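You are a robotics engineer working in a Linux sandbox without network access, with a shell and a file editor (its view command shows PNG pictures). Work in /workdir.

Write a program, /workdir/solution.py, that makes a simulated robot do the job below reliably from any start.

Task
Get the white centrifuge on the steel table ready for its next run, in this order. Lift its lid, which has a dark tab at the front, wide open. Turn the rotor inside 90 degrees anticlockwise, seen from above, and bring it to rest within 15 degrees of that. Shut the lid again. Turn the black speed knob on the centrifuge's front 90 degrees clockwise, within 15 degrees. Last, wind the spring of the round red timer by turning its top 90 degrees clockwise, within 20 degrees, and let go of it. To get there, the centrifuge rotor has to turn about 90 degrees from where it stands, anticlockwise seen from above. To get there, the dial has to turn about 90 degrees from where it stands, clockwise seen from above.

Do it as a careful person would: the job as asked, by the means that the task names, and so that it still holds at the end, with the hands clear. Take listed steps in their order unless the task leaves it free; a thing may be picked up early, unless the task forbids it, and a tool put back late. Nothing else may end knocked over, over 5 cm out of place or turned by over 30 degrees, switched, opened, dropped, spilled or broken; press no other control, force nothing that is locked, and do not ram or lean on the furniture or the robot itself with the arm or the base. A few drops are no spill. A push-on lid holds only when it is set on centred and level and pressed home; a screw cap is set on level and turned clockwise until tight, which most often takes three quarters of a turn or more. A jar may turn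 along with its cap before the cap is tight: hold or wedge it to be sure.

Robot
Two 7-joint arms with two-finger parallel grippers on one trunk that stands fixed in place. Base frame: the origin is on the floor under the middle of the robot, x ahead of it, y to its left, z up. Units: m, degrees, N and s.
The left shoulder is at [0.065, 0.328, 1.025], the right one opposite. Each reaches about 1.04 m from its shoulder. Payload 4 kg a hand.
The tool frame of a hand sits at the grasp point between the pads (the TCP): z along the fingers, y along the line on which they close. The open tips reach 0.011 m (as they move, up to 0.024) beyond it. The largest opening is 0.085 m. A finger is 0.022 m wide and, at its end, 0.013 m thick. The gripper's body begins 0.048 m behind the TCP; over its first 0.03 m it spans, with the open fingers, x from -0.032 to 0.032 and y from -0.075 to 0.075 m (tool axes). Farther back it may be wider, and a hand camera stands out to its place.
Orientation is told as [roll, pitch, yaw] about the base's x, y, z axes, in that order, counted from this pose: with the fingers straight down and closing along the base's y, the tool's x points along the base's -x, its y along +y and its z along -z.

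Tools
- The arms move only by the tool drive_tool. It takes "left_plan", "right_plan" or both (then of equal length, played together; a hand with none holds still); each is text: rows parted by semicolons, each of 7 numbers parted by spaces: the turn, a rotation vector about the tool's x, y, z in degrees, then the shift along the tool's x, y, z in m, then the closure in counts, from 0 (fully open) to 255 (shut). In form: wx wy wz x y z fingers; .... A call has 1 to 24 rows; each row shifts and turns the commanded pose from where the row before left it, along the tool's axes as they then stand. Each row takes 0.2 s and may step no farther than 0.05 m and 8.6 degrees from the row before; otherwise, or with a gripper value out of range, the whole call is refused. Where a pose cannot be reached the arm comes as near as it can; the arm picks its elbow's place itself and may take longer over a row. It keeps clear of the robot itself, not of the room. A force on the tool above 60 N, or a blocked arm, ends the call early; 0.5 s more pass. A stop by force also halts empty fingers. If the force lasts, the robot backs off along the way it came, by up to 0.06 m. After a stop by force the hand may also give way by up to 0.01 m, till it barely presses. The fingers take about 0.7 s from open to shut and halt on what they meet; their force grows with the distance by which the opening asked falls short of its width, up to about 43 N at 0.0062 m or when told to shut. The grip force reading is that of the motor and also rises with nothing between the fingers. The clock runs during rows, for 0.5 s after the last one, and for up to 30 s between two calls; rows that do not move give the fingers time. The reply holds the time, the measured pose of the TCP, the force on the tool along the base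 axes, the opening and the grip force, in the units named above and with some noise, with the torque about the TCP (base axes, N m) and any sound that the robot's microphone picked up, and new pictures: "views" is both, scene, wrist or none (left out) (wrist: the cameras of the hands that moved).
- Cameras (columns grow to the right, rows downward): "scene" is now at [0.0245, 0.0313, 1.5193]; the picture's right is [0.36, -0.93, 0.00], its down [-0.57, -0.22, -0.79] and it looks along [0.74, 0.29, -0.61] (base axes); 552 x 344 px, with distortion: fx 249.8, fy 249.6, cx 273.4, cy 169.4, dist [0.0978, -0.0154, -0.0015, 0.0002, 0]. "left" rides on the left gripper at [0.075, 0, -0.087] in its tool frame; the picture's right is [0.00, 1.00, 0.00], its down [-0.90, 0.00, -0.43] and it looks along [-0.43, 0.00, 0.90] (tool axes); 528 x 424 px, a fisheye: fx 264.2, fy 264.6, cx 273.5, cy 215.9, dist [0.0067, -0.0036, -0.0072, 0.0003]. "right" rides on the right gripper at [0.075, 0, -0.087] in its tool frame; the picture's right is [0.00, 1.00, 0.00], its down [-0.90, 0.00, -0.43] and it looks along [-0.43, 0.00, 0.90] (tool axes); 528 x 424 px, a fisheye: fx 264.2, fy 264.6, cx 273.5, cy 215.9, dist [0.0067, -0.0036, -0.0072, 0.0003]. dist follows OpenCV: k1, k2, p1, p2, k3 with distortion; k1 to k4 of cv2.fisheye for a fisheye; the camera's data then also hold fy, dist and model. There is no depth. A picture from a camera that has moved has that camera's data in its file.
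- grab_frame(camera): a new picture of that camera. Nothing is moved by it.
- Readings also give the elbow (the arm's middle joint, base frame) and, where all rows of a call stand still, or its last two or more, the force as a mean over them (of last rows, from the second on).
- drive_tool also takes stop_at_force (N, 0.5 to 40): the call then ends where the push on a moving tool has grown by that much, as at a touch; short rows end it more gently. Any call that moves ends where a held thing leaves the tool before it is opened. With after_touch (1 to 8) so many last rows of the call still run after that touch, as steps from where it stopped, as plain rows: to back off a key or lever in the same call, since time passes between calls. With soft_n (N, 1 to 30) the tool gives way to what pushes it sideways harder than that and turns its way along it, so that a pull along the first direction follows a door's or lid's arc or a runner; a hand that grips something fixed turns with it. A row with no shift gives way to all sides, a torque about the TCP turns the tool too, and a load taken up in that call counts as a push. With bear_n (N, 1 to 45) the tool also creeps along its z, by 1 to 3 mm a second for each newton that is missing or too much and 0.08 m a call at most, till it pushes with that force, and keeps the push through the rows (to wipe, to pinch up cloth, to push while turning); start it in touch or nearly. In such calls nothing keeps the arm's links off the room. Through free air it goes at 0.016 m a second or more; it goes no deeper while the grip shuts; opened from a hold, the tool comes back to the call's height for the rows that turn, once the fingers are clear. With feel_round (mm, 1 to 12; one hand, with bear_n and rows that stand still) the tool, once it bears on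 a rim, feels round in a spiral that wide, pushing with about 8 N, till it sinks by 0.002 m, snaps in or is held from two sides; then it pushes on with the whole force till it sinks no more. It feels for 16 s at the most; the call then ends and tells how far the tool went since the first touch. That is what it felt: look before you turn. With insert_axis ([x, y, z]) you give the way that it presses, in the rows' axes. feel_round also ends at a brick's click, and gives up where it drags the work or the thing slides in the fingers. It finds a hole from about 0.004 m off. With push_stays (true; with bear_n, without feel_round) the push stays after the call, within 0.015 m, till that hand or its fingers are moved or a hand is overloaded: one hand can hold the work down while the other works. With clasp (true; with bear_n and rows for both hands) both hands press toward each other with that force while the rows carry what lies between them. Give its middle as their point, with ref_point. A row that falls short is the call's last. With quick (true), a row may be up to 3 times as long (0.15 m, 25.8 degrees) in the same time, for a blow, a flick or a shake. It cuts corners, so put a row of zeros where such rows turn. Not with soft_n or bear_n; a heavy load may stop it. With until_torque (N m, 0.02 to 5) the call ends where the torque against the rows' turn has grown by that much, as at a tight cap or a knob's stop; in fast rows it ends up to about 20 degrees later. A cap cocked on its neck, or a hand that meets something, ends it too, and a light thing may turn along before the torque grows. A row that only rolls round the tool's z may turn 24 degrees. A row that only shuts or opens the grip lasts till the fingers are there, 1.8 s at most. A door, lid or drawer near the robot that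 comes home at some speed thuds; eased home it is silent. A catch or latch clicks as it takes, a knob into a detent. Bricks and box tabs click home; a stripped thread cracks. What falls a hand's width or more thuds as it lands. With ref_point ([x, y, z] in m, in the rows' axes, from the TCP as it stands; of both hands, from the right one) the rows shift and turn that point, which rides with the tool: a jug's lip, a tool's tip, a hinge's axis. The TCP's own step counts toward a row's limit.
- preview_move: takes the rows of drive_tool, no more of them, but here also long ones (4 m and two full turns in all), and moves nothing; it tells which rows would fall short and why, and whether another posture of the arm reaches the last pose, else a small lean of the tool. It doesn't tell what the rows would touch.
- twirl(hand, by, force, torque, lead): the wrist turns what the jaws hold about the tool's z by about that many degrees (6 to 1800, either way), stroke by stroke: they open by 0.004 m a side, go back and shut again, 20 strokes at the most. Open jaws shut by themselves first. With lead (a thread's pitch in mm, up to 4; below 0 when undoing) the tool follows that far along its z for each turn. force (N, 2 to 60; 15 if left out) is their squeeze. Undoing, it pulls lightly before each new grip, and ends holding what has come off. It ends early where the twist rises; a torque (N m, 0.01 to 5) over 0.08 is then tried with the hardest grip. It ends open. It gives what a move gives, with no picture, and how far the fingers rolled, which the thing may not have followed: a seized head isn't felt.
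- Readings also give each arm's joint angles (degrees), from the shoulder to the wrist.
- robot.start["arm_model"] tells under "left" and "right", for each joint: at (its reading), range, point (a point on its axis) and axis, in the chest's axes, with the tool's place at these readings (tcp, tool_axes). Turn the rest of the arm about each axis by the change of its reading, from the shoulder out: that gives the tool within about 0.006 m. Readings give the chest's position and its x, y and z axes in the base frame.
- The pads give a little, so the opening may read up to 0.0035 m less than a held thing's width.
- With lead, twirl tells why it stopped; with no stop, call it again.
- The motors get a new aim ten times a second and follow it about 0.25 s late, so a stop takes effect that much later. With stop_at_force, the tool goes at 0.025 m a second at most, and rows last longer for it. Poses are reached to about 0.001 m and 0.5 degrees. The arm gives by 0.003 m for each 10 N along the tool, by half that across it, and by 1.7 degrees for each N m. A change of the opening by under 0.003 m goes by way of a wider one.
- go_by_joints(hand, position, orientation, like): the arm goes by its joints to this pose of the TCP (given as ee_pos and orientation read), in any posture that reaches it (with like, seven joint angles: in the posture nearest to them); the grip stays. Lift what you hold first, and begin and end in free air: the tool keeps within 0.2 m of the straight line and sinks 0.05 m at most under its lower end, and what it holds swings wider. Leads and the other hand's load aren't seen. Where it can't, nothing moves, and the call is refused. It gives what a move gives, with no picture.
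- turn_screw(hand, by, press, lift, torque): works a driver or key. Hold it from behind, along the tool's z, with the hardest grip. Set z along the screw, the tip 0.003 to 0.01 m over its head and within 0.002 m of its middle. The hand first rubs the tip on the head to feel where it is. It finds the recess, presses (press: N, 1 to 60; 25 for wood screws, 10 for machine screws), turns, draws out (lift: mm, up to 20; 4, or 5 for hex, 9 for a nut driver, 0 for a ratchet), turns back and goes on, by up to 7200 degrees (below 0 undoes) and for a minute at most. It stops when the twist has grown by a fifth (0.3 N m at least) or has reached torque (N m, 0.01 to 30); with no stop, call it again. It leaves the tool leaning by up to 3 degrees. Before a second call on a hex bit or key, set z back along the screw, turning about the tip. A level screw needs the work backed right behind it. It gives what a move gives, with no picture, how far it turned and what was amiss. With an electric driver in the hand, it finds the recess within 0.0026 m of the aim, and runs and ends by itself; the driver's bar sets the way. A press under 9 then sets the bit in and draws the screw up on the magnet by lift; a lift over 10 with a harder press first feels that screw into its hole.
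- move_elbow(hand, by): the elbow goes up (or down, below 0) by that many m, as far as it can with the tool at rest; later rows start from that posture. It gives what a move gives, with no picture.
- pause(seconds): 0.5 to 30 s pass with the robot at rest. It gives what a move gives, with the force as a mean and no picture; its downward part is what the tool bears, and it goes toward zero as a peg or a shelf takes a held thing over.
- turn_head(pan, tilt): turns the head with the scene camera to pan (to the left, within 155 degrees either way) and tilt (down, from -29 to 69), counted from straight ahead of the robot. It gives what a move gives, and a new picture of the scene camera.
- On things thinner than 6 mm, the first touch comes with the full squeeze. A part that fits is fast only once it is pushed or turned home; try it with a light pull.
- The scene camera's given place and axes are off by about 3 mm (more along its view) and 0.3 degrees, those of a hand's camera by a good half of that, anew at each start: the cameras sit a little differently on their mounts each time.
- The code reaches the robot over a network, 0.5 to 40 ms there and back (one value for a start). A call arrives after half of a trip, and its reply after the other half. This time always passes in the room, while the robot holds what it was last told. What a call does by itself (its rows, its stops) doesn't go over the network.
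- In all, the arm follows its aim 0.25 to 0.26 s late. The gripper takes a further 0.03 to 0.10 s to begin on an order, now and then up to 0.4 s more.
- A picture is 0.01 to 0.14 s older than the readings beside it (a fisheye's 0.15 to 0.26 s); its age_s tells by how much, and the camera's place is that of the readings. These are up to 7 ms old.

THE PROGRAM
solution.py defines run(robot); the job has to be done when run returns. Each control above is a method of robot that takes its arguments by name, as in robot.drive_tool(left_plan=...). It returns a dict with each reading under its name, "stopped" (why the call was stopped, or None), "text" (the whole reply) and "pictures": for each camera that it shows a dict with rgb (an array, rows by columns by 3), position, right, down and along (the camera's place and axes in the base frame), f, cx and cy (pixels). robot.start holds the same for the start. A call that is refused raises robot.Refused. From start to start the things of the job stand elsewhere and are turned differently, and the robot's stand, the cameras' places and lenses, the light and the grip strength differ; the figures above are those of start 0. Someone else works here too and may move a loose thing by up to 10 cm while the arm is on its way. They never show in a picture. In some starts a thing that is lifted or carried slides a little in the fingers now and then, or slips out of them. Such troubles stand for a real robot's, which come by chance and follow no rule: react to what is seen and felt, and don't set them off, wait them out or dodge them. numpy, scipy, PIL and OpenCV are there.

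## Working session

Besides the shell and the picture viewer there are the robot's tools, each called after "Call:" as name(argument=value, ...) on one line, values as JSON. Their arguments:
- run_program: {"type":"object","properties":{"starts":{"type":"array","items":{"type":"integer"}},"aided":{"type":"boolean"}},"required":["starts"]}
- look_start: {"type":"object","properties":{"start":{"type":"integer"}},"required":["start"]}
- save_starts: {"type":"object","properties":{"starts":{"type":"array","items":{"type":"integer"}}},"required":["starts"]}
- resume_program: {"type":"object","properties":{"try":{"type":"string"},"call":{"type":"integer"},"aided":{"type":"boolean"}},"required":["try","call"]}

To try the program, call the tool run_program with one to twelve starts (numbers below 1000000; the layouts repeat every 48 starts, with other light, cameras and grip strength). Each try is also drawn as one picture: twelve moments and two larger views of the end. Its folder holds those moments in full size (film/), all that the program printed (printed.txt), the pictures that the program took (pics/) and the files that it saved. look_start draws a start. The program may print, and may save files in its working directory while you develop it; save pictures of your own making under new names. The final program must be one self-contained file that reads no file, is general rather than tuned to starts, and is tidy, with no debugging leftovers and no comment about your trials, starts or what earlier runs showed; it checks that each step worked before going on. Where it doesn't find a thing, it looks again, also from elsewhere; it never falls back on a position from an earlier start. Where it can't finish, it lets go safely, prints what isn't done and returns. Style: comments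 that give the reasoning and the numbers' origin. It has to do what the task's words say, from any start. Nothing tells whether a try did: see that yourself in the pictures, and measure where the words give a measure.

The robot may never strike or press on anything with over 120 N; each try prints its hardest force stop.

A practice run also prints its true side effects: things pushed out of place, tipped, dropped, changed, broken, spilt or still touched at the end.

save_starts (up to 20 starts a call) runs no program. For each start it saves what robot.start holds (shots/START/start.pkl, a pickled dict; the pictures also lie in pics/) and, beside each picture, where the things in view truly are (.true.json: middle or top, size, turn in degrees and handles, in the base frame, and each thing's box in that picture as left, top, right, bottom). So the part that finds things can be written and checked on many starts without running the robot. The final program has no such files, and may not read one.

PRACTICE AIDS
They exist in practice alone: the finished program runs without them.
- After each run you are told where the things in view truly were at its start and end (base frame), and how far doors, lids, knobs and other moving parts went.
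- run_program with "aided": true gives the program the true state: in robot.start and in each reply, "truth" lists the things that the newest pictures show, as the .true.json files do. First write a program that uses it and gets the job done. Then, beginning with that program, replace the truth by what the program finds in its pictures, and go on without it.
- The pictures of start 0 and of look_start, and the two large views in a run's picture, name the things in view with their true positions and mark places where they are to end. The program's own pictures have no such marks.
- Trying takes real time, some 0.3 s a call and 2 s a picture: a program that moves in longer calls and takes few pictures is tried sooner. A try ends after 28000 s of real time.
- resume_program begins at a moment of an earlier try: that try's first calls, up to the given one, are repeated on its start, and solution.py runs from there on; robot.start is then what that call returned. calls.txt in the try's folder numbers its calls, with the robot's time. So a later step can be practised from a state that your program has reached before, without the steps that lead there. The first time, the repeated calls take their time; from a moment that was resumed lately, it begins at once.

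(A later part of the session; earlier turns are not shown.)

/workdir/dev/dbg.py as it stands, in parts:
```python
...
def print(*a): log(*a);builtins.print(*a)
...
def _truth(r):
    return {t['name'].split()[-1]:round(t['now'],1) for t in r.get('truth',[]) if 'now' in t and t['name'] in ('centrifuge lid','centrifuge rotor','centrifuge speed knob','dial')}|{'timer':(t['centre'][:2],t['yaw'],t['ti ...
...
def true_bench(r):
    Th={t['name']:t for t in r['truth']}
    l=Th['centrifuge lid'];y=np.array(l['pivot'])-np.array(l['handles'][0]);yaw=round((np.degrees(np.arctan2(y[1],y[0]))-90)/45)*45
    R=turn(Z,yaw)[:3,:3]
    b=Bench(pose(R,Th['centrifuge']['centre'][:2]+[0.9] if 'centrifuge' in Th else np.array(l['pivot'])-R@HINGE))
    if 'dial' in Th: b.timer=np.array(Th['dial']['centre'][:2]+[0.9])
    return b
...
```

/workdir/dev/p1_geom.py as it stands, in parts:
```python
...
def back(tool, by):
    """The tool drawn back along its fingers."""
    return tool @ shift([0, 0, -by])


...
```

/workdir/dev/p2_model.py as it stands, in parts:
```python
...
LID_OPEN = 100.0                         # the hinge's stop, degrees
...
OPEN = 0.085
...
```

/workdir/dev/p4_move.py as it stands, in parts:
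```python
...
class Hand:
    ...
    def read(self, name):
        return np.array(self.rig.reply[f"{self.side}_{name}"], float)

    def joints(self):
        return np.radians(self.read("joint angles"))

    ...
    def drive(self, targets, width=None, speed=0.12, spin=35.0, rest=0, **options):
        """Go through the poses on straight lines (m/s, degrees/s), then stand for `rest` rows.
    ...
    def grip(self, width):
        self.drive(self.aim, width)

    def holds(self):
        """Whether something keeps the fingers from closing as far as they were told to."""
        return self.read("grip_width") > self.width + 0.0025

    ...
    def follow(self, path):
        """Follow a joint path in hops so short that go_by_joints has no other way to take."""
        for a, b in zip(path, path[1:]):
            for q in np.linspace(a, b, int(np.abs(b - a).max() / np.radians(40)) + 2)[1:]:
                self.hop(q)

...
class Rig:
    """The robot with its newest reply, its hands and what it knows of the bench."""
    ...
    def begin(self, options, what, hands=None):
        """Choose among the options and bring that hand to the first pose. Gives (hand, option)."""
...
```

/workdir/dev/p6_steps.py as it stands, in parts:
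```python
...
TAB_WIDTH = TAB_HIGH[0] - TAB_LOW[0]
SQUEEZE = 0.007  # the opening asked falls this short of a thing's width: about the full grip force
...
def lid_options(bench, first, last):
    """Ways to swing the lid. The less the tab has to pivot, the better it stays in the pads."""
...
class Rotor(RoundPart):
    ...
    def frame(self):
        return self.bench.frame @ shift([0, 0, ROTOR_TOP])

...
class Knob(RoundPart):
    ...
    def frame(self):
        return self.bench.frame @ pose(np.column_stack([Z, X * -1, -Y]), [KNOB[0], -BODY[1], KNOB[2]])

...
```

```bash
cd /workdir/dev; cat dbg.py stub.py mk.sh dry.py mock.py truth.py cam.py mont.py log.sh
```

```text
import pickle,time,warnings,builtins
_LOG=open('log.txt','w')
def log(*a): builtins.print(*a,file=_LOG,flush=True)
def print(*a): log(*a);builtins.print(*a)
warnings.filterwarnings('ignore')
np.set_printoptions(suppress=True,linewidth=200,precision=4)
def _truth(r):
    return {t['name'].split()[-1]:round(t['now'],1) for t in r.get('truth',[]) if 'now' in t and t['name'] in ('centrifuge lid','centrifuge rotor','centrifuge speed knob','dial')}|{'timer':(t['centre'][:2],t['yaw'],t['tilt']) for t in r.get('truth',[]) if t['name']=='lab timer'}
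_call=Rig.call
def call(self,name,**a):
    try: r=_call(self,name,**a)
    except self.robot.Refused as e:
        log('REFUSED',name,e);raise
    self.n=getattr(self,'n',0)+1
    h=a.get('hand') or ('left' if 'left_plan' in a else 'right' if 'right_plan' in a else None)
    extra=[l for l in r['text'].split('\n') if not l.startswith(('left_','right_','left joints','right joints','time_s','chest','head','pictures','truth','stops so'))]
    if h and self.bench is not None:
        H=[x for x in self.hands if x.side==h][0];Ri=self.bench.frame[:3,:3].T
        dq='' if 'like' not in a else 'dq%d'%np.abs(np.array(a['like'])-H.read('joint angles')).max()
        log('#%d %s %s t%.0f'%(self.n,name[:2],h[0],r['time_s']),(self.bench.local(H.read('ee_pos'))*1e3).round(1),'F',(Ri@H.read('contact_force')).round(1),'M',(Ri@H.read('wrist_torque')).round(2),'w%.1f g%.0f'%(H.read('grip_width')*1e3,H.read('gripper_force')),H.read('joint angles').round().astype(int).tolist(),dq,*extra,_truth(r) or '')
    elif name!='grab_frame': log('#%d'%self.n,name,a,*extra,_truth(r) or '')
    else:
        p=r['pictures'][a['camera']]
        pickle.dump((p,None if self.bench is None else self.bench.frame,r.get('truth')),open('s%03d.pkl'%self.n,'wb'));log('#%d snap'%self.n,a['camera'],_truth(r) or '')
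    return r
Rig.call=call
def true_bench(r):
    Th={t['name']:t for t in r['truth']}
    l=Th['centrifuge lid'];y=np.array(l['pivot'])-np.array(l['handles'][0]);yaw=round((np.degrees(np.arctan2(y[1],y[0]))-90)/45)*45
    R=turn(Z,yaw)[:3,:3]
    b=Bench(pose(R,Th['centrifuge']['centre'][:2]+[0.9] if 'centrifuge' in Th else np.array(l['pivot'])-R@HINGE))
    if 'dial' in Th: b.timer=np.array(Th['dial']['centre'][:2]+[0.9])
    return b
def view(cam,at,up=(0,0,1)):
    a=unit(np.array(at)-cam);u=np.array(up,float);u=unit(u-a*(a@u));d=-u;r=np.cross(d,a)
    Rc=np.c_[r,d,a];Rt=np.c_[[0,1,0],[-0.9035,0,-0.4286],[-0.4286,0,0.9035]]
    R=Rc@Rt.T;return pose(R,np.array(cam)-R@[0.075,0,-0.087])

_begin=Rig.begin
def _bg(s,o,what,hands=None):
    t=time.process_time();H,o2=_begin(s,o,what,hands);log('PLAN',what,H.side,getattr(o2,'hold',None) or hasattr(o2,'arc') and [round(np.degrees(np.arcsin(o2.arc[i][2,2]))) for i in (0,7,13,-1)],'%d options %.1fs cost %.1f'%(len(o),time.process_time()-t,o2.cost));return H,o2
Rig.begin=_bg
_park=Hand.park
def _pk(s): log('PLAN park',s.side);return _park(s)
Hand.park=_pk
class Picture:
    def __init__(s,d,hand): s.d=d
def _t(rig,n):
    return {t['name']:t for t in rig.reply.get('truth',[])}.get(n)
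MOCK=False
def fit_machine(p,frame): return frame
def lid_angle(p,bench):
    if MOCK: return 100 if bench.local(p.d['position']*0+LAST[0])[2]>0.35 else 0
    return _t(RIG,'centrifuge lid')['now']
LAST=[0]
_look=Hand.look
def _lk(s): LAST[0]=s.pose()[:3,3];return _look(s)
Hand.look=_lk
def _marks(s,p):
    if MOCK: return None
    t=_t(RIG,{'rotor':'centrifuge rotor','speed knob':'centrifuge speed knob','timer':'dial'}[s.name])
    d=_t(RIG,'dial')
    if d: s.bench.timer=np.array(d['centre'][:2]+[0.9])
    return t['now']*np.sign(s.goal)
RoundPart.marks=_marks
RoundPart.turn_between=lambda s,a,b,by: by if MOCK else b-a
def run(robot):
    try: run2(robot)
    except Trouble as e: print('TROUBLE',e)
def run2(robot):
    global RIG,MOCK
    MOCK=type(robot).__name__=='Mock'
    rig=RIG=Rig(robot);b=rig.bench=true_bench(robot.start);C0=b.frame
    if MOCK:
        global feel_lid
        feel_lid=lambda *a:None;Hand.holds=lambda s:True
    open_lid(rig);log('FRAME',(np.linalg.inv(C0)@b.frame)[:3,3]*1e3)
    Rotor(rig).turn();shut_lid(rig);log('FRAME',(np.linalg.inv(C0)@b.frame)[:3,3]*1e3)
    rig.look('scene')
    K,T=Knob(rig),Timer(rig);p0=b.timer;clear_knob(rig,K,T);K.turn()
    if p0 is not None and np.linalg.norm(b.timer-p0)>0.02: T.slide(p0)
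    if b.timer is None: b.timer=np.array([0.6,-0.66,0.9])
    go_home(rig);rig.look('scene')
    Timer(rig).turn();go_home(rig)
#!/bin/bash
cd /workdir/dev; cat p[0-9]*_*.py dbg.py $@ > ../solution.py
import sys,os; sys.path.insert(0,'/workdir/dev');os.makedirs('/tmp/dry',exist_ok=True);os.chdir('/tmp/dry')
from mock import *
ns=sol()
for i in sys.argv[1:]: ns['run'](Mock(int(i),ns))
import sys,pickle,json,copy,numpy as np
sys.path.insert(0,'/workdir/dev')
from truth import load
from scipy.spatial.transform import Rotation
class Mock:
    class Refused(Exception): pass
    def __init__(s,i,ns):
        s.start,T=load(i);s.ns=ns;s.start['truth']=list(T.values())
        s.arm={h:ns['Arm'](s.start,h) for h in('left','right')};s.q={h:np.radians(s.start[h+'_joint angles']) for h in s.arm}
        s.cmd={h:s.arm[h].chain(s.q[h][None])[2][0] for h in s.arm};s.r={k:v for k,v in s.start.items() if k not in('truth','pictures')};s.t=0
    def rep(s,text=''):
        r=dict(s.r);r['text']=text;r['time_s']=s.t
        for h in s.arm:
            M=s.arm[h].chain(s.q[h][None])[2][0]
            r[h+'_ee_pos']=M[:3,3];r[h+'_orientation']=Rotation.from_matrix(M[:3,:3]@np.diag([-1,1,-1])).as_euler('xyz',degrees=True);r[h+'_joint angles']=np.degrees(s.q[h])
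        return r
    def go_by_joints(s,hand,position,orientation,like):
        s.q[hand]=np.radians(like);s.cmd[hand]=s.arm[hand].chain(s.q[hand][None])[2][0];s.t+=2.5;return s.rep()
    def drive_tool(s,left_plan=None,right_plan=None,**k):
        h='left' if left_plan else 'right';s.t+=0.5
        for row in (left_plan or right_plan).split(';'):
            v=np.array(row.split(),float);assert np.linalg.norm(v[3:6])<0.0501 and np.linalg.norm(v[:3])<8.61
            s.cmd[h]=s.cmd[h]@s.ns['pose'](Rotation.from_rotvec(np.radians(v[:3])).as_matrix(),v[3:6]);s.t+=0.2
            q,ok=s.arm[h].solve(s.q[h][None],s.cmd[h],8,0);s.q[h]=q[0]
            if not ok[0]: s.cmd[h]=s.arm[h].chain(q)[2][0];return s.rep('out of reach')
        return s.rep()
    def grab_frame(s,camera): return {**s.rep(),'pictures':{camera:s.start['pictures'][camera]}}
    def pause(s,seconds): return s.rep()
    def turn_head(s,**k): return s.grab_frame('scene')
def sol(f='/workdir/solution.py'):
    ns={'__name__':'sol'};exec(compile(open(f).read(),f,'exec'),ns);return ns
import pickle,json,numpy as np
def load(i):
    s=pickle.load(open(f'/workdir/shots/{i}/start.pkl','rb'))
    T={}
    for c in ['scene','left','right']:
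        for t in json.load(open(f'/workdir/shots/{i}/pics/000_{c}.true.json'))['things']: T.setdefault(t['name'],t)
    return s,T
def frame(T):
    l=T['centrifuge lid']
    y=np.array(l['pivot'])-np.array(l['handles'][0]); yaw=np.degrees(np.arctan2(y[1],y[0]))-90
    if 'centrifuge' in T: yaw=T['centrifuge']['yaw']
    else: yaw=round(yaw/5)*5
    a=np.radians(yaw);R=np.array([[np.cos(a),-np.sin(a),0],[np.sin(a),np.cos(a),0],[0,0,1]])
    if 'centrifuge' in T: o=np.array(T['centrifuge']['centre']);o[2]=0.9
    else: o=np.array(l['pivot'])-R@[0,0.137,0.164]
    return R,o,yaw
import numpy as np,cv2,pickle
def project(p,P):
    P=np.asarray(P,float);d=P-p['position'];x=d@p['right'];y=d@p['down'];z=d@p['along'];k=p['dist']
    if p['model']=='fisheye':
        r=np.hypot(x,y)+1e-12;t=np.arctan2(r,z);t2=t*t;s=t*(1+t2*(k[0]+t2*(k[1]+t2*(k[2]+t2*k[3]))))/r;u,v=x*s,y*s
    else:
        x=x/z;y=y/z;r2=x*x+y*y;s=1+r2*(k[0]+r2*(k[1]+r2*k[4]));u=x*s+2*k[2]*x*y+k[3]*(r2+2*x*x);v=y*s+k[2]*(r2+2*y*y)+2*k[3]*x*y
    return np.stack([p['cx']+p['f']*u,p['cy']+p['fy']*v],-1)
def ortho(p,C,o,u,v,ur,vr,res=0.00025):
    U,V=np.meshgrid(np.arange(ur[0],ur[1],res),np.arange(vr[1],vr[0],-res))
    P=np.array(o)+U[...,None]*np.array(u)+V[...,None]*np.array(v);P=P@C[:3,:3].T+C[:3,3]
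    q=project(p,P).astype(np.float32);im=cv2.remap(p['rgb'][...,::-1].copy(),q[...,0],q[...,1],cv2.INTER_CUBIC)
    for a in np.arange(np.ceil(ur[0]/0.01)*0.01,ur[1],0.01):
        x=int(round((a-ur[0])/res));cv2.line(im,(x,0),(x,8),(0,255,255));
        if round(a*100)%2==0: cv2.putText(im,'%d'%round(a*1000),(x-10,20),0,0.35,(255,0,255))
    for a in np.arange(np.ceil(vr[0]/0.01)*0.01,vr[1],0.01):
        y=int(round((vr[1]-a)/res));cv2.line(im,(0,y),(8,y),(0,255,255));cv2.putText(im,'%d'%round(a*1000),(10,y+4),0,0.35,(255,0,255))
    return im
def L(f): return pickle.load(open(f,'rb'))
import sys,pickle,numpy as np,cv2
# usage: out scale cols files...
out,sc,cols=sys.argv[1],float(sys.argv[2]),int(sys.argv[3]);ims=[]
for f in sys.argv[4:]:
    im=pickle.load(open(f,'rb'))[0]['rgb'][...,::-1] if f.endswith('pkl') else cv2.imread(f)
    im=cv2.resize(im,None,fx=sc,fy=sc,interpolation=cv2.INTER_CUBIC if sc>=1 else cv2.INTER_AREA);cv2.putText(im,f.split('/')[-1],(5,15),0,0.5,(0,255,255));ims.append(im)
h=max(i.shape[0] for i in ims);w=max(i.shape[1] for i in ims);R=-(-len(ims)//cols)
M=np.zeros((h*R,w*cols,3),np.uint8)
for k,i in enumerate(ims): M[h*(k//cols):h*(k//cols)+i.shape[0],w*(k%cols):w*(k%cols)+i.shape[1]]=i
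cv2.imwrite(out,M)
#!/bin/bash
# log.sh file from to
sed -n "$2,$3p" $1/log.txt | grep -v -E 'snap|pause' | sed -e 's/the commanded pose.*{/{/' -e "s/'//g" -e 's/stopped in row/STOP/' -e 's/(left hand): the force on the tool//' -e 's/(right hand): the force on the tool//' | cut -c1-${4:-230}
```

```bash
cd /workdir/dev; ./mk.sh stub.py; wc ../solution.py; ls ../runs | tail -20
```

```text
  872  4939 41397 ../solution.py
003_start19
004_start10
005_start29
006_start29
007_start29
008_start29
009_start17
010_start22
011_start17
012_start1
013_start1
014_start22
015_start10
016_start22
017_start4
018_start0
018_start3
018_start4
018_start5
019_start0
```

Call:
run_program(starts=[0,1,2,3,5,8,10,19], aided=true)

```text
start 0: the program ran to its end; ended at 288 s after 176 calls; force stops 0; side effects: none; picture: runs/020_start0/film.png
truly, at the start (base frame, m): centrifuge lid middle [0.671, 0.176, 1.076], turned to -0.0 degrees (shut 0.0, open 100.0); centrifuge speed knob middle [0.587, 0.05, 0.932], turned to 0.0 degrees (shut 0.0, open 270.0); dial middle [0.572, -0.039, 0.948], turned to 0.0 degrees (shut 0.0, open 355.0); centrifuge middle [0.673, 0.178, 0.98], turned -45.0 degrees; lab timer middle [0.572, -0.039, 0.917], turned 169.0 degrees
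truly, at the end (base frame, m): centrifuge lid middle [0.671, 0.176, 1.076], turned to -0.0 degrees (shut 0.0, open 100.0); centrifuge speed knob middle [0.587, 0.05, 0.932], turned to 90.6 degrees (shut 0.0, open 270.0); dial middle [0.575, -0.043, 0.948], turned to 90.6 degrees (shut 0.0, open 355.0); centrifuge middle [0.673, 0.178, 0.98], turned -45.0 degrees; lab timer middle [0.575, -0.043, 0.917], turned 166.0 degrees
truly, parts that move: centrifuge lid turns from 0 (shut) to 100 (open) degrees: -0 at the start, -0 to 100 on the way, -0 at the end; centrifuge speed knob turns from 0 (shut) to 270 (open) degrees: 0 at the start, 0 to 90.6 on the way, 90.6 at the end; dial turns from 0 (shut) to 355 (open) degrees: 0 at the start, 0 to 91.6 on the way, 90.6 at the end; centrifuge power button slides from 0 (shut) to 2 (open) mm: -0 at the start, -0 to -0 on the way, -0 at the end; centrifuge rotor turns from 0 (shut) to 180 (open) degrees: -0 at the start, -0 to 90 on the way, 90 at the end

start 1: the program ran to its end; ended at 68 s after 28 calls; force stops 1, the hardest at 60 N; side effects: centrifuge lid is still touched; picture: runs/020_start1/film.png
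truly, at the start (base frame, m): centrifuge lid middle [0.707, 0.141, 1.076], turned to -0.0 degrees (shut 0.0, open 100.0); centrifuge speed knob middle [0.623, 0.015, 0.932], turned to 0.0 degrees (shut 0.0, open 270.0); dial middle [0.789, -0.175, 0.948], turned to 0.0 degrees (shut 0.0, open 355.0); centrifuge middle [0.709, 0.143, 0.98], turned -45.0 degrees
truly, at the end (base frame, m): centrifuge lid middle [0.706, 0.141, 1.076], turned to -0.0 degrees (shut 0.0, open 100.0); centrifuge speed knob middle [0.622, 0.015, 0.932], turned to 0.0 degrees (shut 0.0, open 270.0); dial middle [0.789, -0.175, 0.948], turned to 0.0 degrees (shut 0.0, open 355.0); centrifuge power button middle [0.665, -0.019, 0.926], slid to -0.0 (shut 0.0, open 0.002); centrifuge middle [0.708, 0.143, 0.98], turned -45.0 degrees; lab timer middle [0.789, -0.175, 0.917], turned -79.0 degrees
truly, parts that move: centrifuge lid turns from 0 (shut) to 100 (open) degrees: -0 at the start, -0 to 66.3 on the way, -0 at the end; centrifuge speed knob turns from 0 (shut) to 270 (open) degrees: 0 at the start, 0 to 0 on the way, 0 at the end; dial turns from 0 (shut) to 355 (open) degrees: 0 at the start, 0 to 0 on the way, 0 at the end; centrifuge power button slides from 0 (shut) to 2 (open) mm: -0 at the start, -0 to -0 on the way, -0 at the end
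TROUBLE stopped in row 22 (left hand): the force on the tool passed its limit at 60 N (the readings are from after the stop); the commanded pose is now the measured one

start 2: the program ran to its end; ended at 292 s after 179 calls; force stops 0; side effects: none; picture: runs/020_start2/film.png
truly, at the start (base frame, m): centrifuge lid middle [0.707, 0.141, 1.076], turned to -0.0 degrees (shut 0.0, open 100.0); centrifuge speed knob middle [0.623, 0.015, 0.932], turned to 0.0 degrees (shut 0.0, open 270.0); dial middle [0.479, 0.049, 0.948], turned to 0.0 degrees (shut 0.0, open 355.0); lab timer middle [0.479, 0.049, 0.917], turned 127.0 degrees; centrifuge middle [0.709, 0.143, 0.98], turned -45.0 degrees
truly, at the end (base frame, m): centrifuge lid middle [0.707, 0.141, 1.076], turned to -0.0 degrees (shut 0.0, open 100.0); centrifuge speed knob middle [0.623, 0.015, 0.932], turned to 89.7 degrees (shut 0.0, open 270.0); dial middle [0.478, 0.05, 0.948], turned to 90.0 degrees (shut 0.0, open 355.0); lab timer middle [0.478, 0.05, 0.917], turned 127.0 degrees; centrifuge middle [0.709, 0.143, 0.98], turned -45.0 degrees
truly, parts that move: centrifuge lid turns from 0 (shut) to 100 (open) degrees: -0 at the start, -0 to 100 on the way, -0 at the end; centrifuge speed knob turns from 0 (shut) to 270 (open) degrees: 0 at the start, 0 to 89.7 on the way, 89.7 at the end; dial turns from 0 (shut) to 355 (open) degrees: 0 at the start, 0 to 91 on the way, 90 at the end; centrifuge power button slides from 0 (shut) to 2 (open) mm: -0 at the start, -0 to -0 on the way, -0 at the end; centrifuge rotor turns from 0 (shut) to 180 (open) degrees: 0 at the start, 0 to 88.1 on the way, 88.1 at the end

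start 3: the program ran to its end; ended at 257 s after 162 calls; force stops 0; side effects: none; picture: runs/020_start3/film.png
truly, at the start (base frame, m): centrifuge lid middle [0.707, 0.141, 1.076], turned to -0.0 degrees (shut 0.0, open 100.0); centrifuge speed knob middle [0.623, 0.015, 0.932], turned to 0.0 degrees (shut 0.0, open 270.0); dial middle [0.939, -0.396, 0.948], turned to 0.0 degrees (shut 0.0, open 355.0); centrifuge middle [0.709, 0.143, 0.98], turned -45.0 degrees
truly, at the end (base frame, m): centrifuge lid middle [0.707, 0.141, 1.076], turned to -0.0 degrees (shut 0.0, open 100.0); centrifuge speed knob middle [0.623, 0.015, 0.932], turned to 89.8 degrees (shut 0.0, open 270.0); dial middle [0.942, -0.395, 0.948], turned to 90.5 degrees (shut 0.0, open 355.0); centrifuge middle [0.709, 0.143, 0.98], turned -45.0 degrees
truly, parts that move: centrifuge lid turns from 0 (shut) to 100 (open) degrees: -0 at the start, -0 to 100 on the way, -0 at the end; centrifuge speed knob turns from 0 (shut) to 270 (open) degrees: 0 at the start, 0 to 89.8 on the way, 89.8 at the end; dial turns from 0 (shut) to 355 (open) degrees: 0 at the start, 0 to 92 on the way, 90.5 at the end; centrifuge power button slides from 0 (shut) to 2 (open) mm: -0 at the start, -0 to -0 on the way, -0 at the end; centrifuge rotor turns from 0 (shut) to 180 (open) degrees: 0 at the start, 0 to 89.7 on the way, 89.7 at the end; lab balance side door slides from 0 (shut) to 108 (open) mm: 0 at the start, 0 to 0 on the way, 0 at the end; lab balance tare button slides from 0 (shut) to 2 (open) mm: -0 at the start, -0 to -0 on the way, -0 at the end; stirrer plate heat dial turns from 270 (shut) to 0 (open) degrees: 270 at the start, 270 to 270 on the way, 270 at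 the end

start 5: the program ran to its end; ended at 294 s after 179 calls; force stops 0; side effects: none; picture: runs/020_start5/film.png
truly, at the start (base frame, m): centrifuge lid middle [0.707, 0.07, 1.076], turned to -0.0 degrees (shut 0.0, open 100.0); centrifuge speed knob middle [0.623, -0.056, 0.932], turned to 0.0 degrees (shut 0.0, open 270.0); dial middle [0.854, -0.253, 0.948], turned to 0.0 degrees (shut 0.0, open 355.0)
truly, at the end (base frame, m): centrifuge lid middle [0.707, 0.07, 1.076], turned to -0.0 degrees (shut 0.0, open 100.0); centrifuge rotor middle [0.709, 0.072, 0.991], turned to 89.5 degrees (shut 0.0, open 180.0); centrifuge speed knob middle [0.623, -0.056, 0.932], turned to 89.5 degrees (shut 0.0, open 270.0); dial middle [0.855, -0.253, 0.948], turned to 89.0 degrees (shut 0.0, open 355.0)
truly, parts that move: centrifuge lid turns from 0 (shut) to 100 (open) degrees: -0 at the start, -0 to 100 on the way, -0 at the end; centrifuge speed knob turns from 0 (shut) to 270 (open) degrees: 0 at the start, 0 to 89.5 on the way, 89.5 at the end; dial turns from 0 (shut) to 355 (open) degrees: 0 at the start, 0 to 90.8 on the way, 89 at the end; centrifuge power button slides from 0 (shut) to 2 (open) mm: -0 at the start, -0 to -0 on the way, -0 at the end; centrifuge rotor turns from 0 (shut) to 180 (open) degrees: -0 at the start, -0 to 89.5 on the way, 89.5 at the end; lab balance side door slides from 0 (shut) to 108 (open) mm: 0 at the start, 0 to 0 on the way, 0 at the end

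start 8: the program ran to its end; ended at 282 s after 177 calls; force stops 0; side effects: none; picture: runs/020_start8/film.png
truly, at the start (base frame, m): centrifuge lid middle [0.742, 0.176, 1.076], turned to -0.0 degrees (shut 0.0, open 100.0); centrifuge speed knob middle [0.658, 0.05, 0.932], turned to 0.0 degrees (shut 0.0, open 270.0); dial middle [0.787, -0.08, 0.948], turned to 0.0 degrees (shut 0.0, open 355.0); centrifuge middle [0.744, 0.178, 0.98], turned -45.0 degrees
truly, at the end (base frame, m): centrifuge lid middle [0.742, 0.176, 1.076], turned to -0.0 degrees (shut 0.0, open 100.0); centrifuge speed knob middle [0.658, 0.05, 0.932], turned to 89.6 degrees (shut 0.0, open 270.0); dial middle [0.788, -0.08, 0.948], turned to 89.2 degrees (shut 0.0, open 355.0); centrifuge middle [0.744, 0.178, 0.98], turned -45.0 degrees
truly, parts that move: centrifuge lid turns from 0 (shut) to 100 (open) degrees: -0 at the start, -0 to 100 on the way, -0 at the end; centrifuge speed knob turns from 0 (shut) to 270 (open) degrees: 0 at the start, 0 to 89.6 on the way, 89.6 at the end; dial turns from 0 (shut) to 355 (open) degrees: 0 at the start, 0 to 91.1 on the way, 89.2 at the end; centrifuge power button slides from 0 (shut) to 2 (open) mm: -0 at the start, -0 to -0 on the way, -0 at the end; centrifuge rotor turns from 0 (shut) to 180 (open) degrees: 0 at the start, 0 to 89.3 on the way, 89.3 at the end; lab balance tare button slides from 0 (shut) to 2 (open) mm: -0 at the start, -0 to -0 on the way, -0 at the end

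start 10: the program ran to its end; ended at 248 s after 161 calls; force stops 0; side effects: none; picture: runs/020_start10/film.png
truly, at the start (base frame, m): centrifuge lid middle [0.599, 0.1, 1.076], turned to -0.0 degrees (shut 0.0, open 100.0); centrifuge speed knob middle [0.451, 0.07, 0.932], turned to 0.0 degrees (shut 0.0, open 270.0); dial middle [0.553, -0.127, 0.948], turned to 0.0 degrees (shut 0.0, open 355.0); lab balance tare button middle [0.501, -0.51, 0.961], slid to -0.0 (shut 0.0, open 0.002); balance pan middle [0.621, -0.45, 0.993], turned -90.0 degrees; lab balance side door middle [0.62, -0.551, 1.092], slid to 0.0 (shut 0.0, open 0.108); bottle cap middle [0.4, -0.67, 1.069], turned -90.0 degrees; lab timer middle [0.553, -0.127, 0.917], turned 145.0 degrees; centrifuge middle [0.602, 0.1, 0.98], turned -90.0 degrees; waste bottle middle [0.4, -0.67, 0.988], turned -90.0 degrees; centrifuge power button middle [0.457, 0.016, 0.926], slid to -0.0 (shut 0.0, open 0.002)
truly, at the end (base frame, m): centrifuge lid middle [0.599, 0.1, 1.076], turned to -0.0 degrees (shut 0.0, open 100.0); centrifuge speed knob middle [0.451, 0.07, 0.932], turned to 89.3 degrees (shut 0.0, open 270.0); dial middle [0.557, -0.128, 0.948], turned to 90.5 degrees (shut 0.0, open 355.0); lab balance tare button middle [0.501, -0.51, 0.961], slid to -0.0 (shut 0.0, open 0.002); balance pan middle [0.621, -0.45, 0.993], turned -90.0 degrees; lab balance side door middle [0.62, -0.551, 1.092], slid to 0.0 (shut 0.0, open 0.108); bottle cap middle [0.4, -0.67, 1.069], turned -90.0 degrees; lab timer middle [0.557, -0.128, 0.917], turned 140.0 degrees; centrifuge middle [0.602, 0.1, 0.98], turned -90.0 degrees; waste bottle middle [0.4, -0.67, 0.988], turned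 -90.0 degrees; centrifuge power button middle [0.457, 0.016, 0.926], slid to -0.0 (shut 0.0, open 0.002)
truly, parts that move: centrifuge lid turns from 0 (shut) to 100 (open) degrees: -0 at the start, -0 to 100 on the way, -0 at the end; centrifuge speed knob turns from 0 (shut) to 270 (open) degrees: 0 at the start, 0 to 89.3 on the way, 89.3 at the end; dial turns from 0 (shut) to 355 (open) degrees: 0 at the start, 0 to 91.3 on the way, 90.5 at the end; lab balance tare button slides from 0 (shut) to 2 (open) mm: -0 at the start, -0 to -0 on the way, -0 at the end; lab balance side door slides from 0 (shut) to 108 (open) mm: 0 at the start, 0 to 0 on the way, 0 at the end; centrifuge power button slides from 0 (shut) to 2 (open) mm: -0 at the start, -0 to -0 on the way, -0 at the end; centrifuge rotor turns from 0 (shut) to 180 (open) degrees: 0 at the start, -0.1 to 89.7 on the way, 89.7 at the end

start 19: the program ran to its end; ended at 256 s after 166 calls; force stops 0; side effects: none; picture: runs/020_start19/film.png
truly, at the start (base frame, m): centrifuge lid middle [0.45, 0.599, 1.076], turned to -0.0 degrees (shut 0.0, open 100.0); centrifuge speed knob middle [0.48, 0.451, 0.932], turned to 0.0 degrees (shut 0.0, open 270.0); dial middle [0.684, 0.359, 0.948], turned to 0.0 degrees (shut 0.0, open 355.0); centrifuge middle [0.45, 0.602, 0.98], turned 0.0 degrees; centrifuge plug middle [0.35, 0.938, 1.1], turned 0.0 degrees; centrifuge cord middle [0.376, 0.87, 0.943]
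truly, at the end (base frame, m): centrifuge lid middle [0.45, 0.599, 1.076], turned to -0.0 degrees (shut 0.0, open 100.0); centrifuge speed knob middle [0.48, 0.451, 0.932], turned to 90.7 degrees (shut 0.0, open 270.0); dial middle [0.688, 0.358, 0.948], turned to 87.4 degrees (shut 0.0, open 355.0); centrifuge middle [0.45, 0.602, 0.98], turned 0.0 degrees; centrifuge plug middle [0.35, 0.938, 1.1], turned 0.0 degrees; centrifuge cord middle [0.376, 0.87, 0.943]
truly, parts that move: centrifuge lid turns from 0 (shut) to 100 (open) degrees: -0 at the start, -0 to 100 on the way, -0 at the end; centrifuge speed knob turns from 0 (shut) to 270 (open) degrees: 0 at the start, 0 to 90.7 on the way, 90.7 at the end; dial turns from 0 (shut) to 355 (open) degrees: 0 at the start, 0 to 88.7 on the way, 87.4 at the end; centrifuge power button slides from 0 (shut) to 2 (open) mm: -0 at the start, -0 to -0 on the way, -0 at the end; centrifuge rotor turns from 0 (shut) to 180 (open) degrees: -0 at the start, -0.3 to 90.7 on the way, 90.6 at the end; lab balance tare button slides from 0 (shut) to 2 (open) mm: -0 at the start, -0 to -0 on the way, -0 at the end
```

```bash
cd /workdir/runs; grep PLAN 020_start1/log.txt; ../dev/log.sh 020_start1 12 40 330; grep PLAN 020_start2/log.txt | head -2; ../dev/log.sh 020_start2 15 26 330
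```

```text
PLAN park right
PLAN the lid's tab left [-25, -14, -8, -2] 30 options 3.0s cost 1.0
PLAN the lids tab left [-25, -14, -8, -2] 30 options 3.0s cost 1.0
#13 dr l t28 [   1.1 -127.6  214.8] F [-0.2  0.1 -0.7] M [-0.02 -0.01  0.04] w85.5 g0 [74, 50, 50, 62, 30, 74, -92]  {lid: -0.0, knob: 0.0, dial: 0.0, timer: ([0.789, -0.175], -79.0, 0)}
#14 dr l t31 [   0.  -127.6  204.4] F [-0.   0.3  0.9] M [-0.    0.03  0.01] w85.5 g0 [74, 50, 50, 63, 30, 73, -93]  STOP 12  changed by as much as was asked; {lid: -0.0, knob: 0.0, dial: 0.0, timer: ([0.789, -0.175], -79.0, 0)}
#15 dr l t32 [   0.5 -127.6  244.8] F [-0.1  0.4  0.2] M [-0.    0.01  0.01] w85.5 g0 [73, 48, 50, 58, 30, 77, -88]  {lid: -0.0, knob: 0.0, dial: 0.0, timer: ([0.789, -0.175], -79.0, 0)}
#16 dr l t34 [  -0.9 -167.1  173.2] F [ 0.2 -0.1 -0.5] M [-0.01 -0.    0.02] w85.5 g0 [78, 53, 49, 64, 29, 75, -96]  {lid: -0.0, knob: 0.0, dial: 0.0, timer: ([0.789, -0.175], -79.0, 0)}
#17 dr l t37 [  -0.3 -157.8  172.4] F [1.4 0.  0.5] M [0.03 0.04 0.  ] w85.5 g0 [77, 53, 49, 65, 29, 74, -96]  STOP 12  changed by as much as was asked; {lid: -0.0, knob: 0.0, dial: 0.0, timer: ([0.789, -0.175], -79.0, 0)}
#18 dr l t38 [  -0.4 -195.6  171.7] F [ 0.4 -0.1  0.3] M [-0.01 -0.03  0.01] w85.5 g0 [80, 54, 48, 62, 28, 78, -97]  {lid: -0.0, knob: 0.0, dial: 0.0, timer: ([0.789, -0.175], -79.0, 0)}
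#19 dr l t38 [  -1.3 -189.9  187.5] F [ 0.  -0.8 -0.2] M [0.05 0.01 0.03] w85.5 g0 [79, 52, 49, 62, 29, 78, -96]  {lid: -0.0, knob: 0.0, dial: 0.0, timer: ([0.789, -0.175], -79.0, 0)}
#20 dr l t40 [  -1.1 -161.7  174.8] F [-0.1  0.5  0.4] M [-0.01 -0.03 -0.04] w85.5 g0 [77, 53, 49, 64, 29, 74, -96]  {lid: -0.0, knob: 0.0, dial: 0.0, timer: ([0.789, -0.175], -79.0, 0)}
#21 dr l t42 [  -0.3 -162.7  176.1] F [2.3 0.5 1.2] M [ 0.04 -0.13 -0.24] w69.9 g38 [77, 52, 49, 65, 30, 74, -97]  {lid: -0.0, knob: 0.0, dial: 0.0, timer: ([0.789, -0.175], -79.0, 0)}
#22 dr l t43 [  -0.2 -162.6  176. ] F [ 0.2 -1.3  0.2] M [-0.    0.11  0.16] w69.9 g24 [77, 53, 49, 65, 30, 74, -97]  {lid: -0.0, knob: 0.0, dial: 0.0, timer: ([0.789, -0.175], -79.0, 0)}
#23 dr l t48 [ -0.5 -73.1 378.1] F [ 0.  -1.  -1.5] M [ 0.01 -0.02  0.11] w69.9 g24 [69, 47, 54, 48, 38, 79, -79]  STOP 22  passed its limit at 60 N (the readings are from after the stop); {lid: 46.0, knob: 0.0, dial: 0.0}
#24 dr l t54 [ -0.3   8.5 433.1] F [-3.3 -0.2 -2.6] M [-0.33  0.04  0.27] w69.9 g24 [59, 46, 54, 42, 40, 73, -73]  {lid: 66.3, knob: 0.0, dial: 0.0}
#25 dr l t55 [  2.   28.2 443.6] F [-0.2  0.9  0.7] M [-0.06  0.03  0.04] w79.1 g0 [57, 46, 54, 41, 40, 71, -73]  STOP 7 (left hand): the held thing left the tool; {lid: 62.9, knob: 0.0, dial: 0.0}
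#26 dr l t61 [   0.3 -121.9  321.1] F [-0.2  0.6  0.4] M [-0.03  0.03 -0.02] w65.2 g0 [75, 48, 53, 55, 38, 79, -86]  heard: thud {lid: -0.0, knob: 0.0, dial: 0.0, timer: ([0.789, -0.175], -79.0, 0)}
#27 dr l t64 [  -0.4 -163.9  200.2] F [-0.6 -0.1  0.6] M [ 0.01 -0.01 -0.02] w65.2 g0 [77, 52, 49, 63, 31, 76, -95]  {lid: -0.0, knob: 0.0, dial: 0.0, timer: ([0.789, -0.175], -79.0, 0)}
#28 dr l t68 [   1.1 -163.6  191.1] F [ 3.7  2.2 20.7] M [ 0.21 -0.14 -0.12] w65.2 g0 [77, 52, 48, 64, 31, 75, -96]  {lid: -0.0, knob: 0.0, dial: 0.0, timer: ([0.789, -0.175], -79.0, 0)}
TROUBLE STOP 22  passed its limit at 60 N (the readings are from after the stop); the commanded pose is now the measured one
PLAN park right
PLAN the lid's tab left [-25, -14, -8, -2] 30 options 3.4s cost 1.0
#13 dr l t28 [   0.  -127.8  216.7] F [-1.  -0.1  0. ] M [0.01 0.03 0.02] w84.9 g0 [74, 50, 49, 62, 31, 75, -92]  {lid: -0.0, knob: 0.0, dial: 0.0, timer: ([0.479, 0.049], 127.0, 0)}
#14 dr l t31 [   0.2 -128.1  204.6] F [-0.2  0.2  1.6] M [ 0.01 -0.04 -0.01] w84.9 g0 [74, 50, 48, 63, 31, 74, -93]  STOP 11  changed by as much as was asked; {lid: -0.0, knob: 0.0, dial: 0.0, timer: ([0.479, 0.049], 127.0, 0)}
#15 dr l t32 [   0. -127.  246.] F [ 1.6 -0.9 -0.2] M [-0.02 -0.02 -0.02] w84.9 g0 [73, 48, 49, 59, 31, 77, -89]  {lid: -0.0, knob: 0.0, dial: 0.0, timer: ([0.479, 0.049], 127.0, 0)}
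#16 dr l t34 [  -1.3 -167.9  172.3] F [ 0.2 -0.2 -0.3] M [-0.    0.03  0.  ] w84.9 g0 [78, 53, 48, 65, 30, 75, -98]  {lid: -0.0, knob: 0.0, dial: 0.0, timer: ([0.479, 0.049], 127.0, 0)}
#17 dr l t37 [  -1.3 -157.8  171.8] F [-0.5 -0.2 -0.7] M [-0.01 -0.01  0.04] w84.9 g0 [77, 52, 48, 66, 30, 74, -98]  STOP 10  changed by as much as was asked; {lid: -0.0, knob: 0.0, dial: 0.0, timer: ([0.479, 0.049], 127.0, 0)}
#18 dr l t38 [   0.9 -197.1  172.4] F [-0.7 -0.3 -0.4] M [0.06 0.01 0.  ] w84.9 g0 [79, 54, 47, 62, 29, 78, -98]  {lid: -0.0, knob: 0.0, dial: 0.0, timer: ([0.479, 0.049], 127.0, 0)}
#19 dr l t38 [   0.3 -190.3  190.1] F [ 0.1 -0.1 -0.3] M [ 0.01  0.02 -0.01] w84.9 g0 [78, 52, 48, 61, 30, 79, -96]  {lid: -0.0, knob: 0.0, dial: 0.0, timer: ([0.479, 0.049], 127.0, 0)}
#20 dr l t40 [  -0.3 -163.8  176.6] F [-0.2 -0.1  0.7] M [-0.01  0.04 -0.07] w84.9 g0 [77, 52, 48, 64, 30, 75, -96]  {lid: -0.0, knob: 0.0, dial: 0.0, timer: ([0.479, 0.049], 127.0, 0)}
#21 dr l t42 [  -0.2 -163.7  176.6] F [1.9 1.3 0.7] M [0.05 0.05 0.41] w69.7 g20 [77, 52, 48, 64, 30, 75, -97]  {lid: -0.0, knob: 0.0, dial: 0.0, timer: ([0.479, 0.049], 127.0, 0)}
#22 dr l t47 [ -0.3 -32.  410.9] F [-2.4  4.  -7. ] M [-0.14 -0.08 -0.58] w69.7 g19 [64, 46, 54, 45, 40, 76, -76]  {lid: 56.3, knob: 0.0, dial: 0.0, timer: ([0.479, 0.049], 127.0, 0)}
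#23 dr l t51 [ -0.1 171.7 452.4] F [-3.8 -1.  -4.9] M [-0.18 -0.12 -0.14] w69.7 g20 [40, 51, 51, 32, 38, 62, -70]  {lid: 98.7, knob: 0.0, dial: 0.0}
#24 dr l t53 [  0.1 171.8 452.4] F [ 0.4 -0.5  0.8] M [-0.01 -0.04  0.02] w84.9 g0 [40, 51, 51, 32, 38, 62, -70]  {lid: 100.0, knob: 0.0, dial: 0.0}
```

View /workdir/runs/020_start1/film.png

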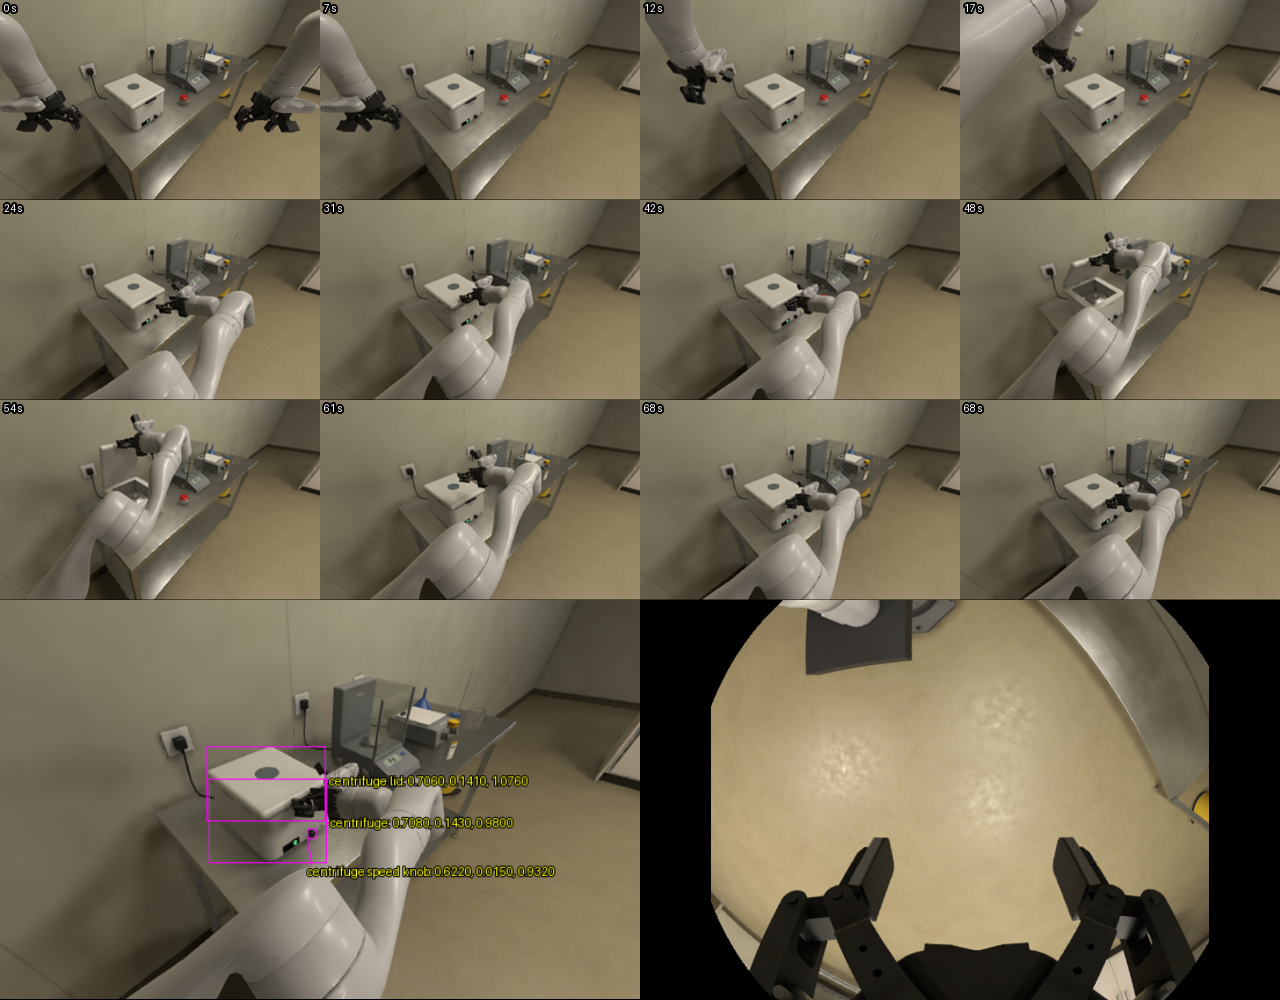

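```bash
cd /workdir/runs; ls 020_start1 020_start1/film; sed -n 18,30p 020_start1/calls.txt | cut -c1-1800; for i in 0 2 3 5 8 10 19; do echo == $i; grep -E "PLAN the lid" 020_start$i/log.txt; done
```

```text
020_start1:
calls.txt
film
film.png
log.txt
pics
printed.txt
s012.pkl
solution.py

020_start1/film:
00_0s.png
01_7s.png
02_12s.png
03_17s.png
04_24s.png
05_31s.png
06_42s.png
07_48s.png
08_54s.png
09_61s.png
10_68s.png
11_68s.png
18 37.6 s drive_tool
19 38.5 s drive_tool
20 40.2 s drive_tool
21 41.8 s drive_tool
22 43.4 s drive_tool
23 48.2 s drive_tool
24 53.5 s drive_tool
25 55.2 s drive_tool
26 60.6 s drive_tool
27 64.3 s drive_tool
28 68.1 s drive_tool
== 0
PLAN the lid's tab left [-25, -25, -21, -15] 30 options 2.4s cost 0.2
PLAN the lid's tab left [-15, -20, -25, -25] 30 options 0.4s cost 0.2
== 2
PLAN the lid's tab left [-25, -14, -8, -2] 30 options 3.4s cost 1.0
PLAN the lid's tab left [-2, -7, -12, -24] 30 options 0.6s cost 1.0
== 3
PLAN the lid's tab left [-25, -14, -8, -2] 30 options 2.8s cost 1.0
PLAN the lid's tab left [-2, -7, -12, -24] 30 options 0.6s cost 1.0
== 5
PLAN the lid's tab right [-35, -19, -11, -3] 30 options 1.8s cost 1.5
PLAN the lid's tab right [-2, -8, -13, -24] 30 options 3.5s cost 1.0
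== 8
PLAN the lid's tab left [-25, -8, 0, 9] 30 options 3.2s cost 1.7
PLAN the lid's tab left [10, 1, -7, -23] 30 options 0.9s cost 1.7
== 10
PLAN the lid's tab left [-45, -25, -27, -30] 30 options 2.1s cost 0.5
PLAN the lid's tab left [-30, -31, -32, -35] 30 options 1.5s cost -0.1
== 19
PLAN the lid's tab left [-25, -27, -29, -30] 30 options 0.8s cost -0.5
PLAN the lid's tab left [-30, -29, -28, -25] 30 options 0.3s cost -0.5
```

```bash
cd /workdir/dev; grep -rho "passed its limit at [0-9]* N" ../runs/*/log.txt ../runs/*/printed.txt | sort | uniq -c
cat > e9.py <<'E'
def run2(robot):
    global RIG
    rig=RIG=Rig(robot);b=bench=rig.bench=true_bench(robot.start);C0=b.frame
    hand, option = rig.begin(lid_options(bench, 0, LID_OPEN - 2), "the lid's tab")
    arc=[bench.frame@m for m in option.arc]
    q0=hand.joints()
    for k in range(14):
        hand.drive(back(arc[0],0.03));hand.drive(arc[0],stop_at_force=10)
        hand.grip(TAB_WIDTH-SQUEEZE)
        if hand.read("gripper_force") > 33: hand.grip(TAB_WIDTH - SQUEEZE * 27 / hand.read("gripper_force"))
        try:
            hand.drive(arc,speed=0.09)
            hand.drive(arc[::-1][:-1],speed=0.09)
            hand.drive(arc[0],speed=0.02)
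        except Trouble as e:
            print(k,rig.reply['time_s'],str(e)[:90],_truth(rig.reply).get('lid'),hand.holds())
            here = np.argmin([np.linalg.norm(m[:3, 3] - hand.aim[:3, 3]) for m in arc])
            try: hand.drive(arc[here:0:-1],speed=0.09);hand.drive(arc[0],speed=0.02,stop_at_force=5)
            except Trouble as e: print('again',str(e)[:90])
        hand.grip(OPEN);hand.drive(back(hand.aim,0.09));hand.follow([hand.joints(),q0])
E
./mk.sh stub.py e9.py
```

```text
      5 passed its limit at 60 N
      4 passed its limit at 61 N
      2 passed its limit at 64 N
```

Call:
run_program(starts=[1,2], aided=true)

```text
start 1: the program ran to its end; ended at 433 s after 178 calls; force stops 0; side effects: none; picture: runs/021_start1/film.png
truly, at the start (base frame, m): centrifuge lid middle [0.707, 0.141, 1.076], turned to -0.0 degrees (shut 0.0, open 100.0); centrifuge speed knob middle [0.623, 0.015, 0.932], turned to 0.0 degrees (shut 0.0, open 270.0); dial middle [0.789, -0.175, 0.948], turned to 0.0 degrees (shut 0.0, open 355.0); centrifuge middle [0.709, 0.143, 0.98], turned -45.0 degrees
truly, at the end (base frame, m): centrifuge lid middle [0.706, 0.141, 1.076], turned to -0.0 degrees (shut 0.0, open 100.0); centrifuge speed knob middle [0.623, 0.015, 0.932], turned to 0.0 degrees (shut 0.0, open 270.0); centrifuge middle [0.708, 0.143, 0.98], turned -45.0 degrees
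truly, parts that move: centrifuge lid turns from 0 (shut) to 100 (open) degrees: -0 at the start, -0 to 99.2 on the way, -0 at the end; centrifuge speed knob turns from 0 (shut) to 270 (open) degrees: 0 at the start, 0 to 0 on the way, 0 at the end; dial turns from 0 (shut) to 355 (open) degrees: 0 at the start, 0 to 0 on the way, 0 at the end
9 301.1 stopped in row 9 (left hand): the held thing left the tool; the commanded pose is now the  73.6 True

start 2: the program ran to its end; ended at 416 s after 164 calls; force stops 1, the hardest at 60 N; side effects: none; picture: runs/021_start2/film.png
truly, at the start (base frame, m): centrifuge lid middle [0.707, 0.141, 1.076], turned to -0.0 degrees (shut 0.0, open 100.0); centrifuge speed knob middle [0.623, 0.015, 0.932], turned to 0.0 degrees (shut 0.0, open 270.0); dial middle [0.479, 0.049, 0.948], turned to 0.0 degrees (shut 0.0, open 355.0); lab timer middle [0.479, 0.049, 0.917], turned 127.0 degrees; centrifuge middle [0.709, 0.143, 0.98], turned -45.0 degrees
truly, at the end (base frame, m): centrifuge lid middle [0.707, 0.143, 1.076], turned to -0.0 degrees (shut 0.0, open 100.0); centrifuge speed knob middle [0.624, 0.015, 0.932], turned to 0.0 degrees (shut 0.0, open 270.0); dial middle [0.479, 0.049, 0.948], turned to 0.0 degrees (shut 0.0, open 355.0); lab timer middle [0.479, 0.049, 0.917], turned 127.0 degrees; centrifuge middle [0.708, 0.145, 0.98], turned -44.0 degrees
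truly, parts that move: centrifuge lid turns from 0 (shut) to 100 (open) degrees: -0 at the start, -0 to 98.9 on the way, -0 at the end; centrifuge speed knob turns from 0 (shut) to 270 (open) degrees: 0 at the start, 0 to 0 on the way, 0 at the end; dial turns from 0 (shut) to 355 (open) degrees: 0 at the start, 0 to 0 on the way, 0 at the end
1 65.7 stopped in row 13 (left hand): the force on the tool passed its limit at 60 N (the reading 84.0 True
```

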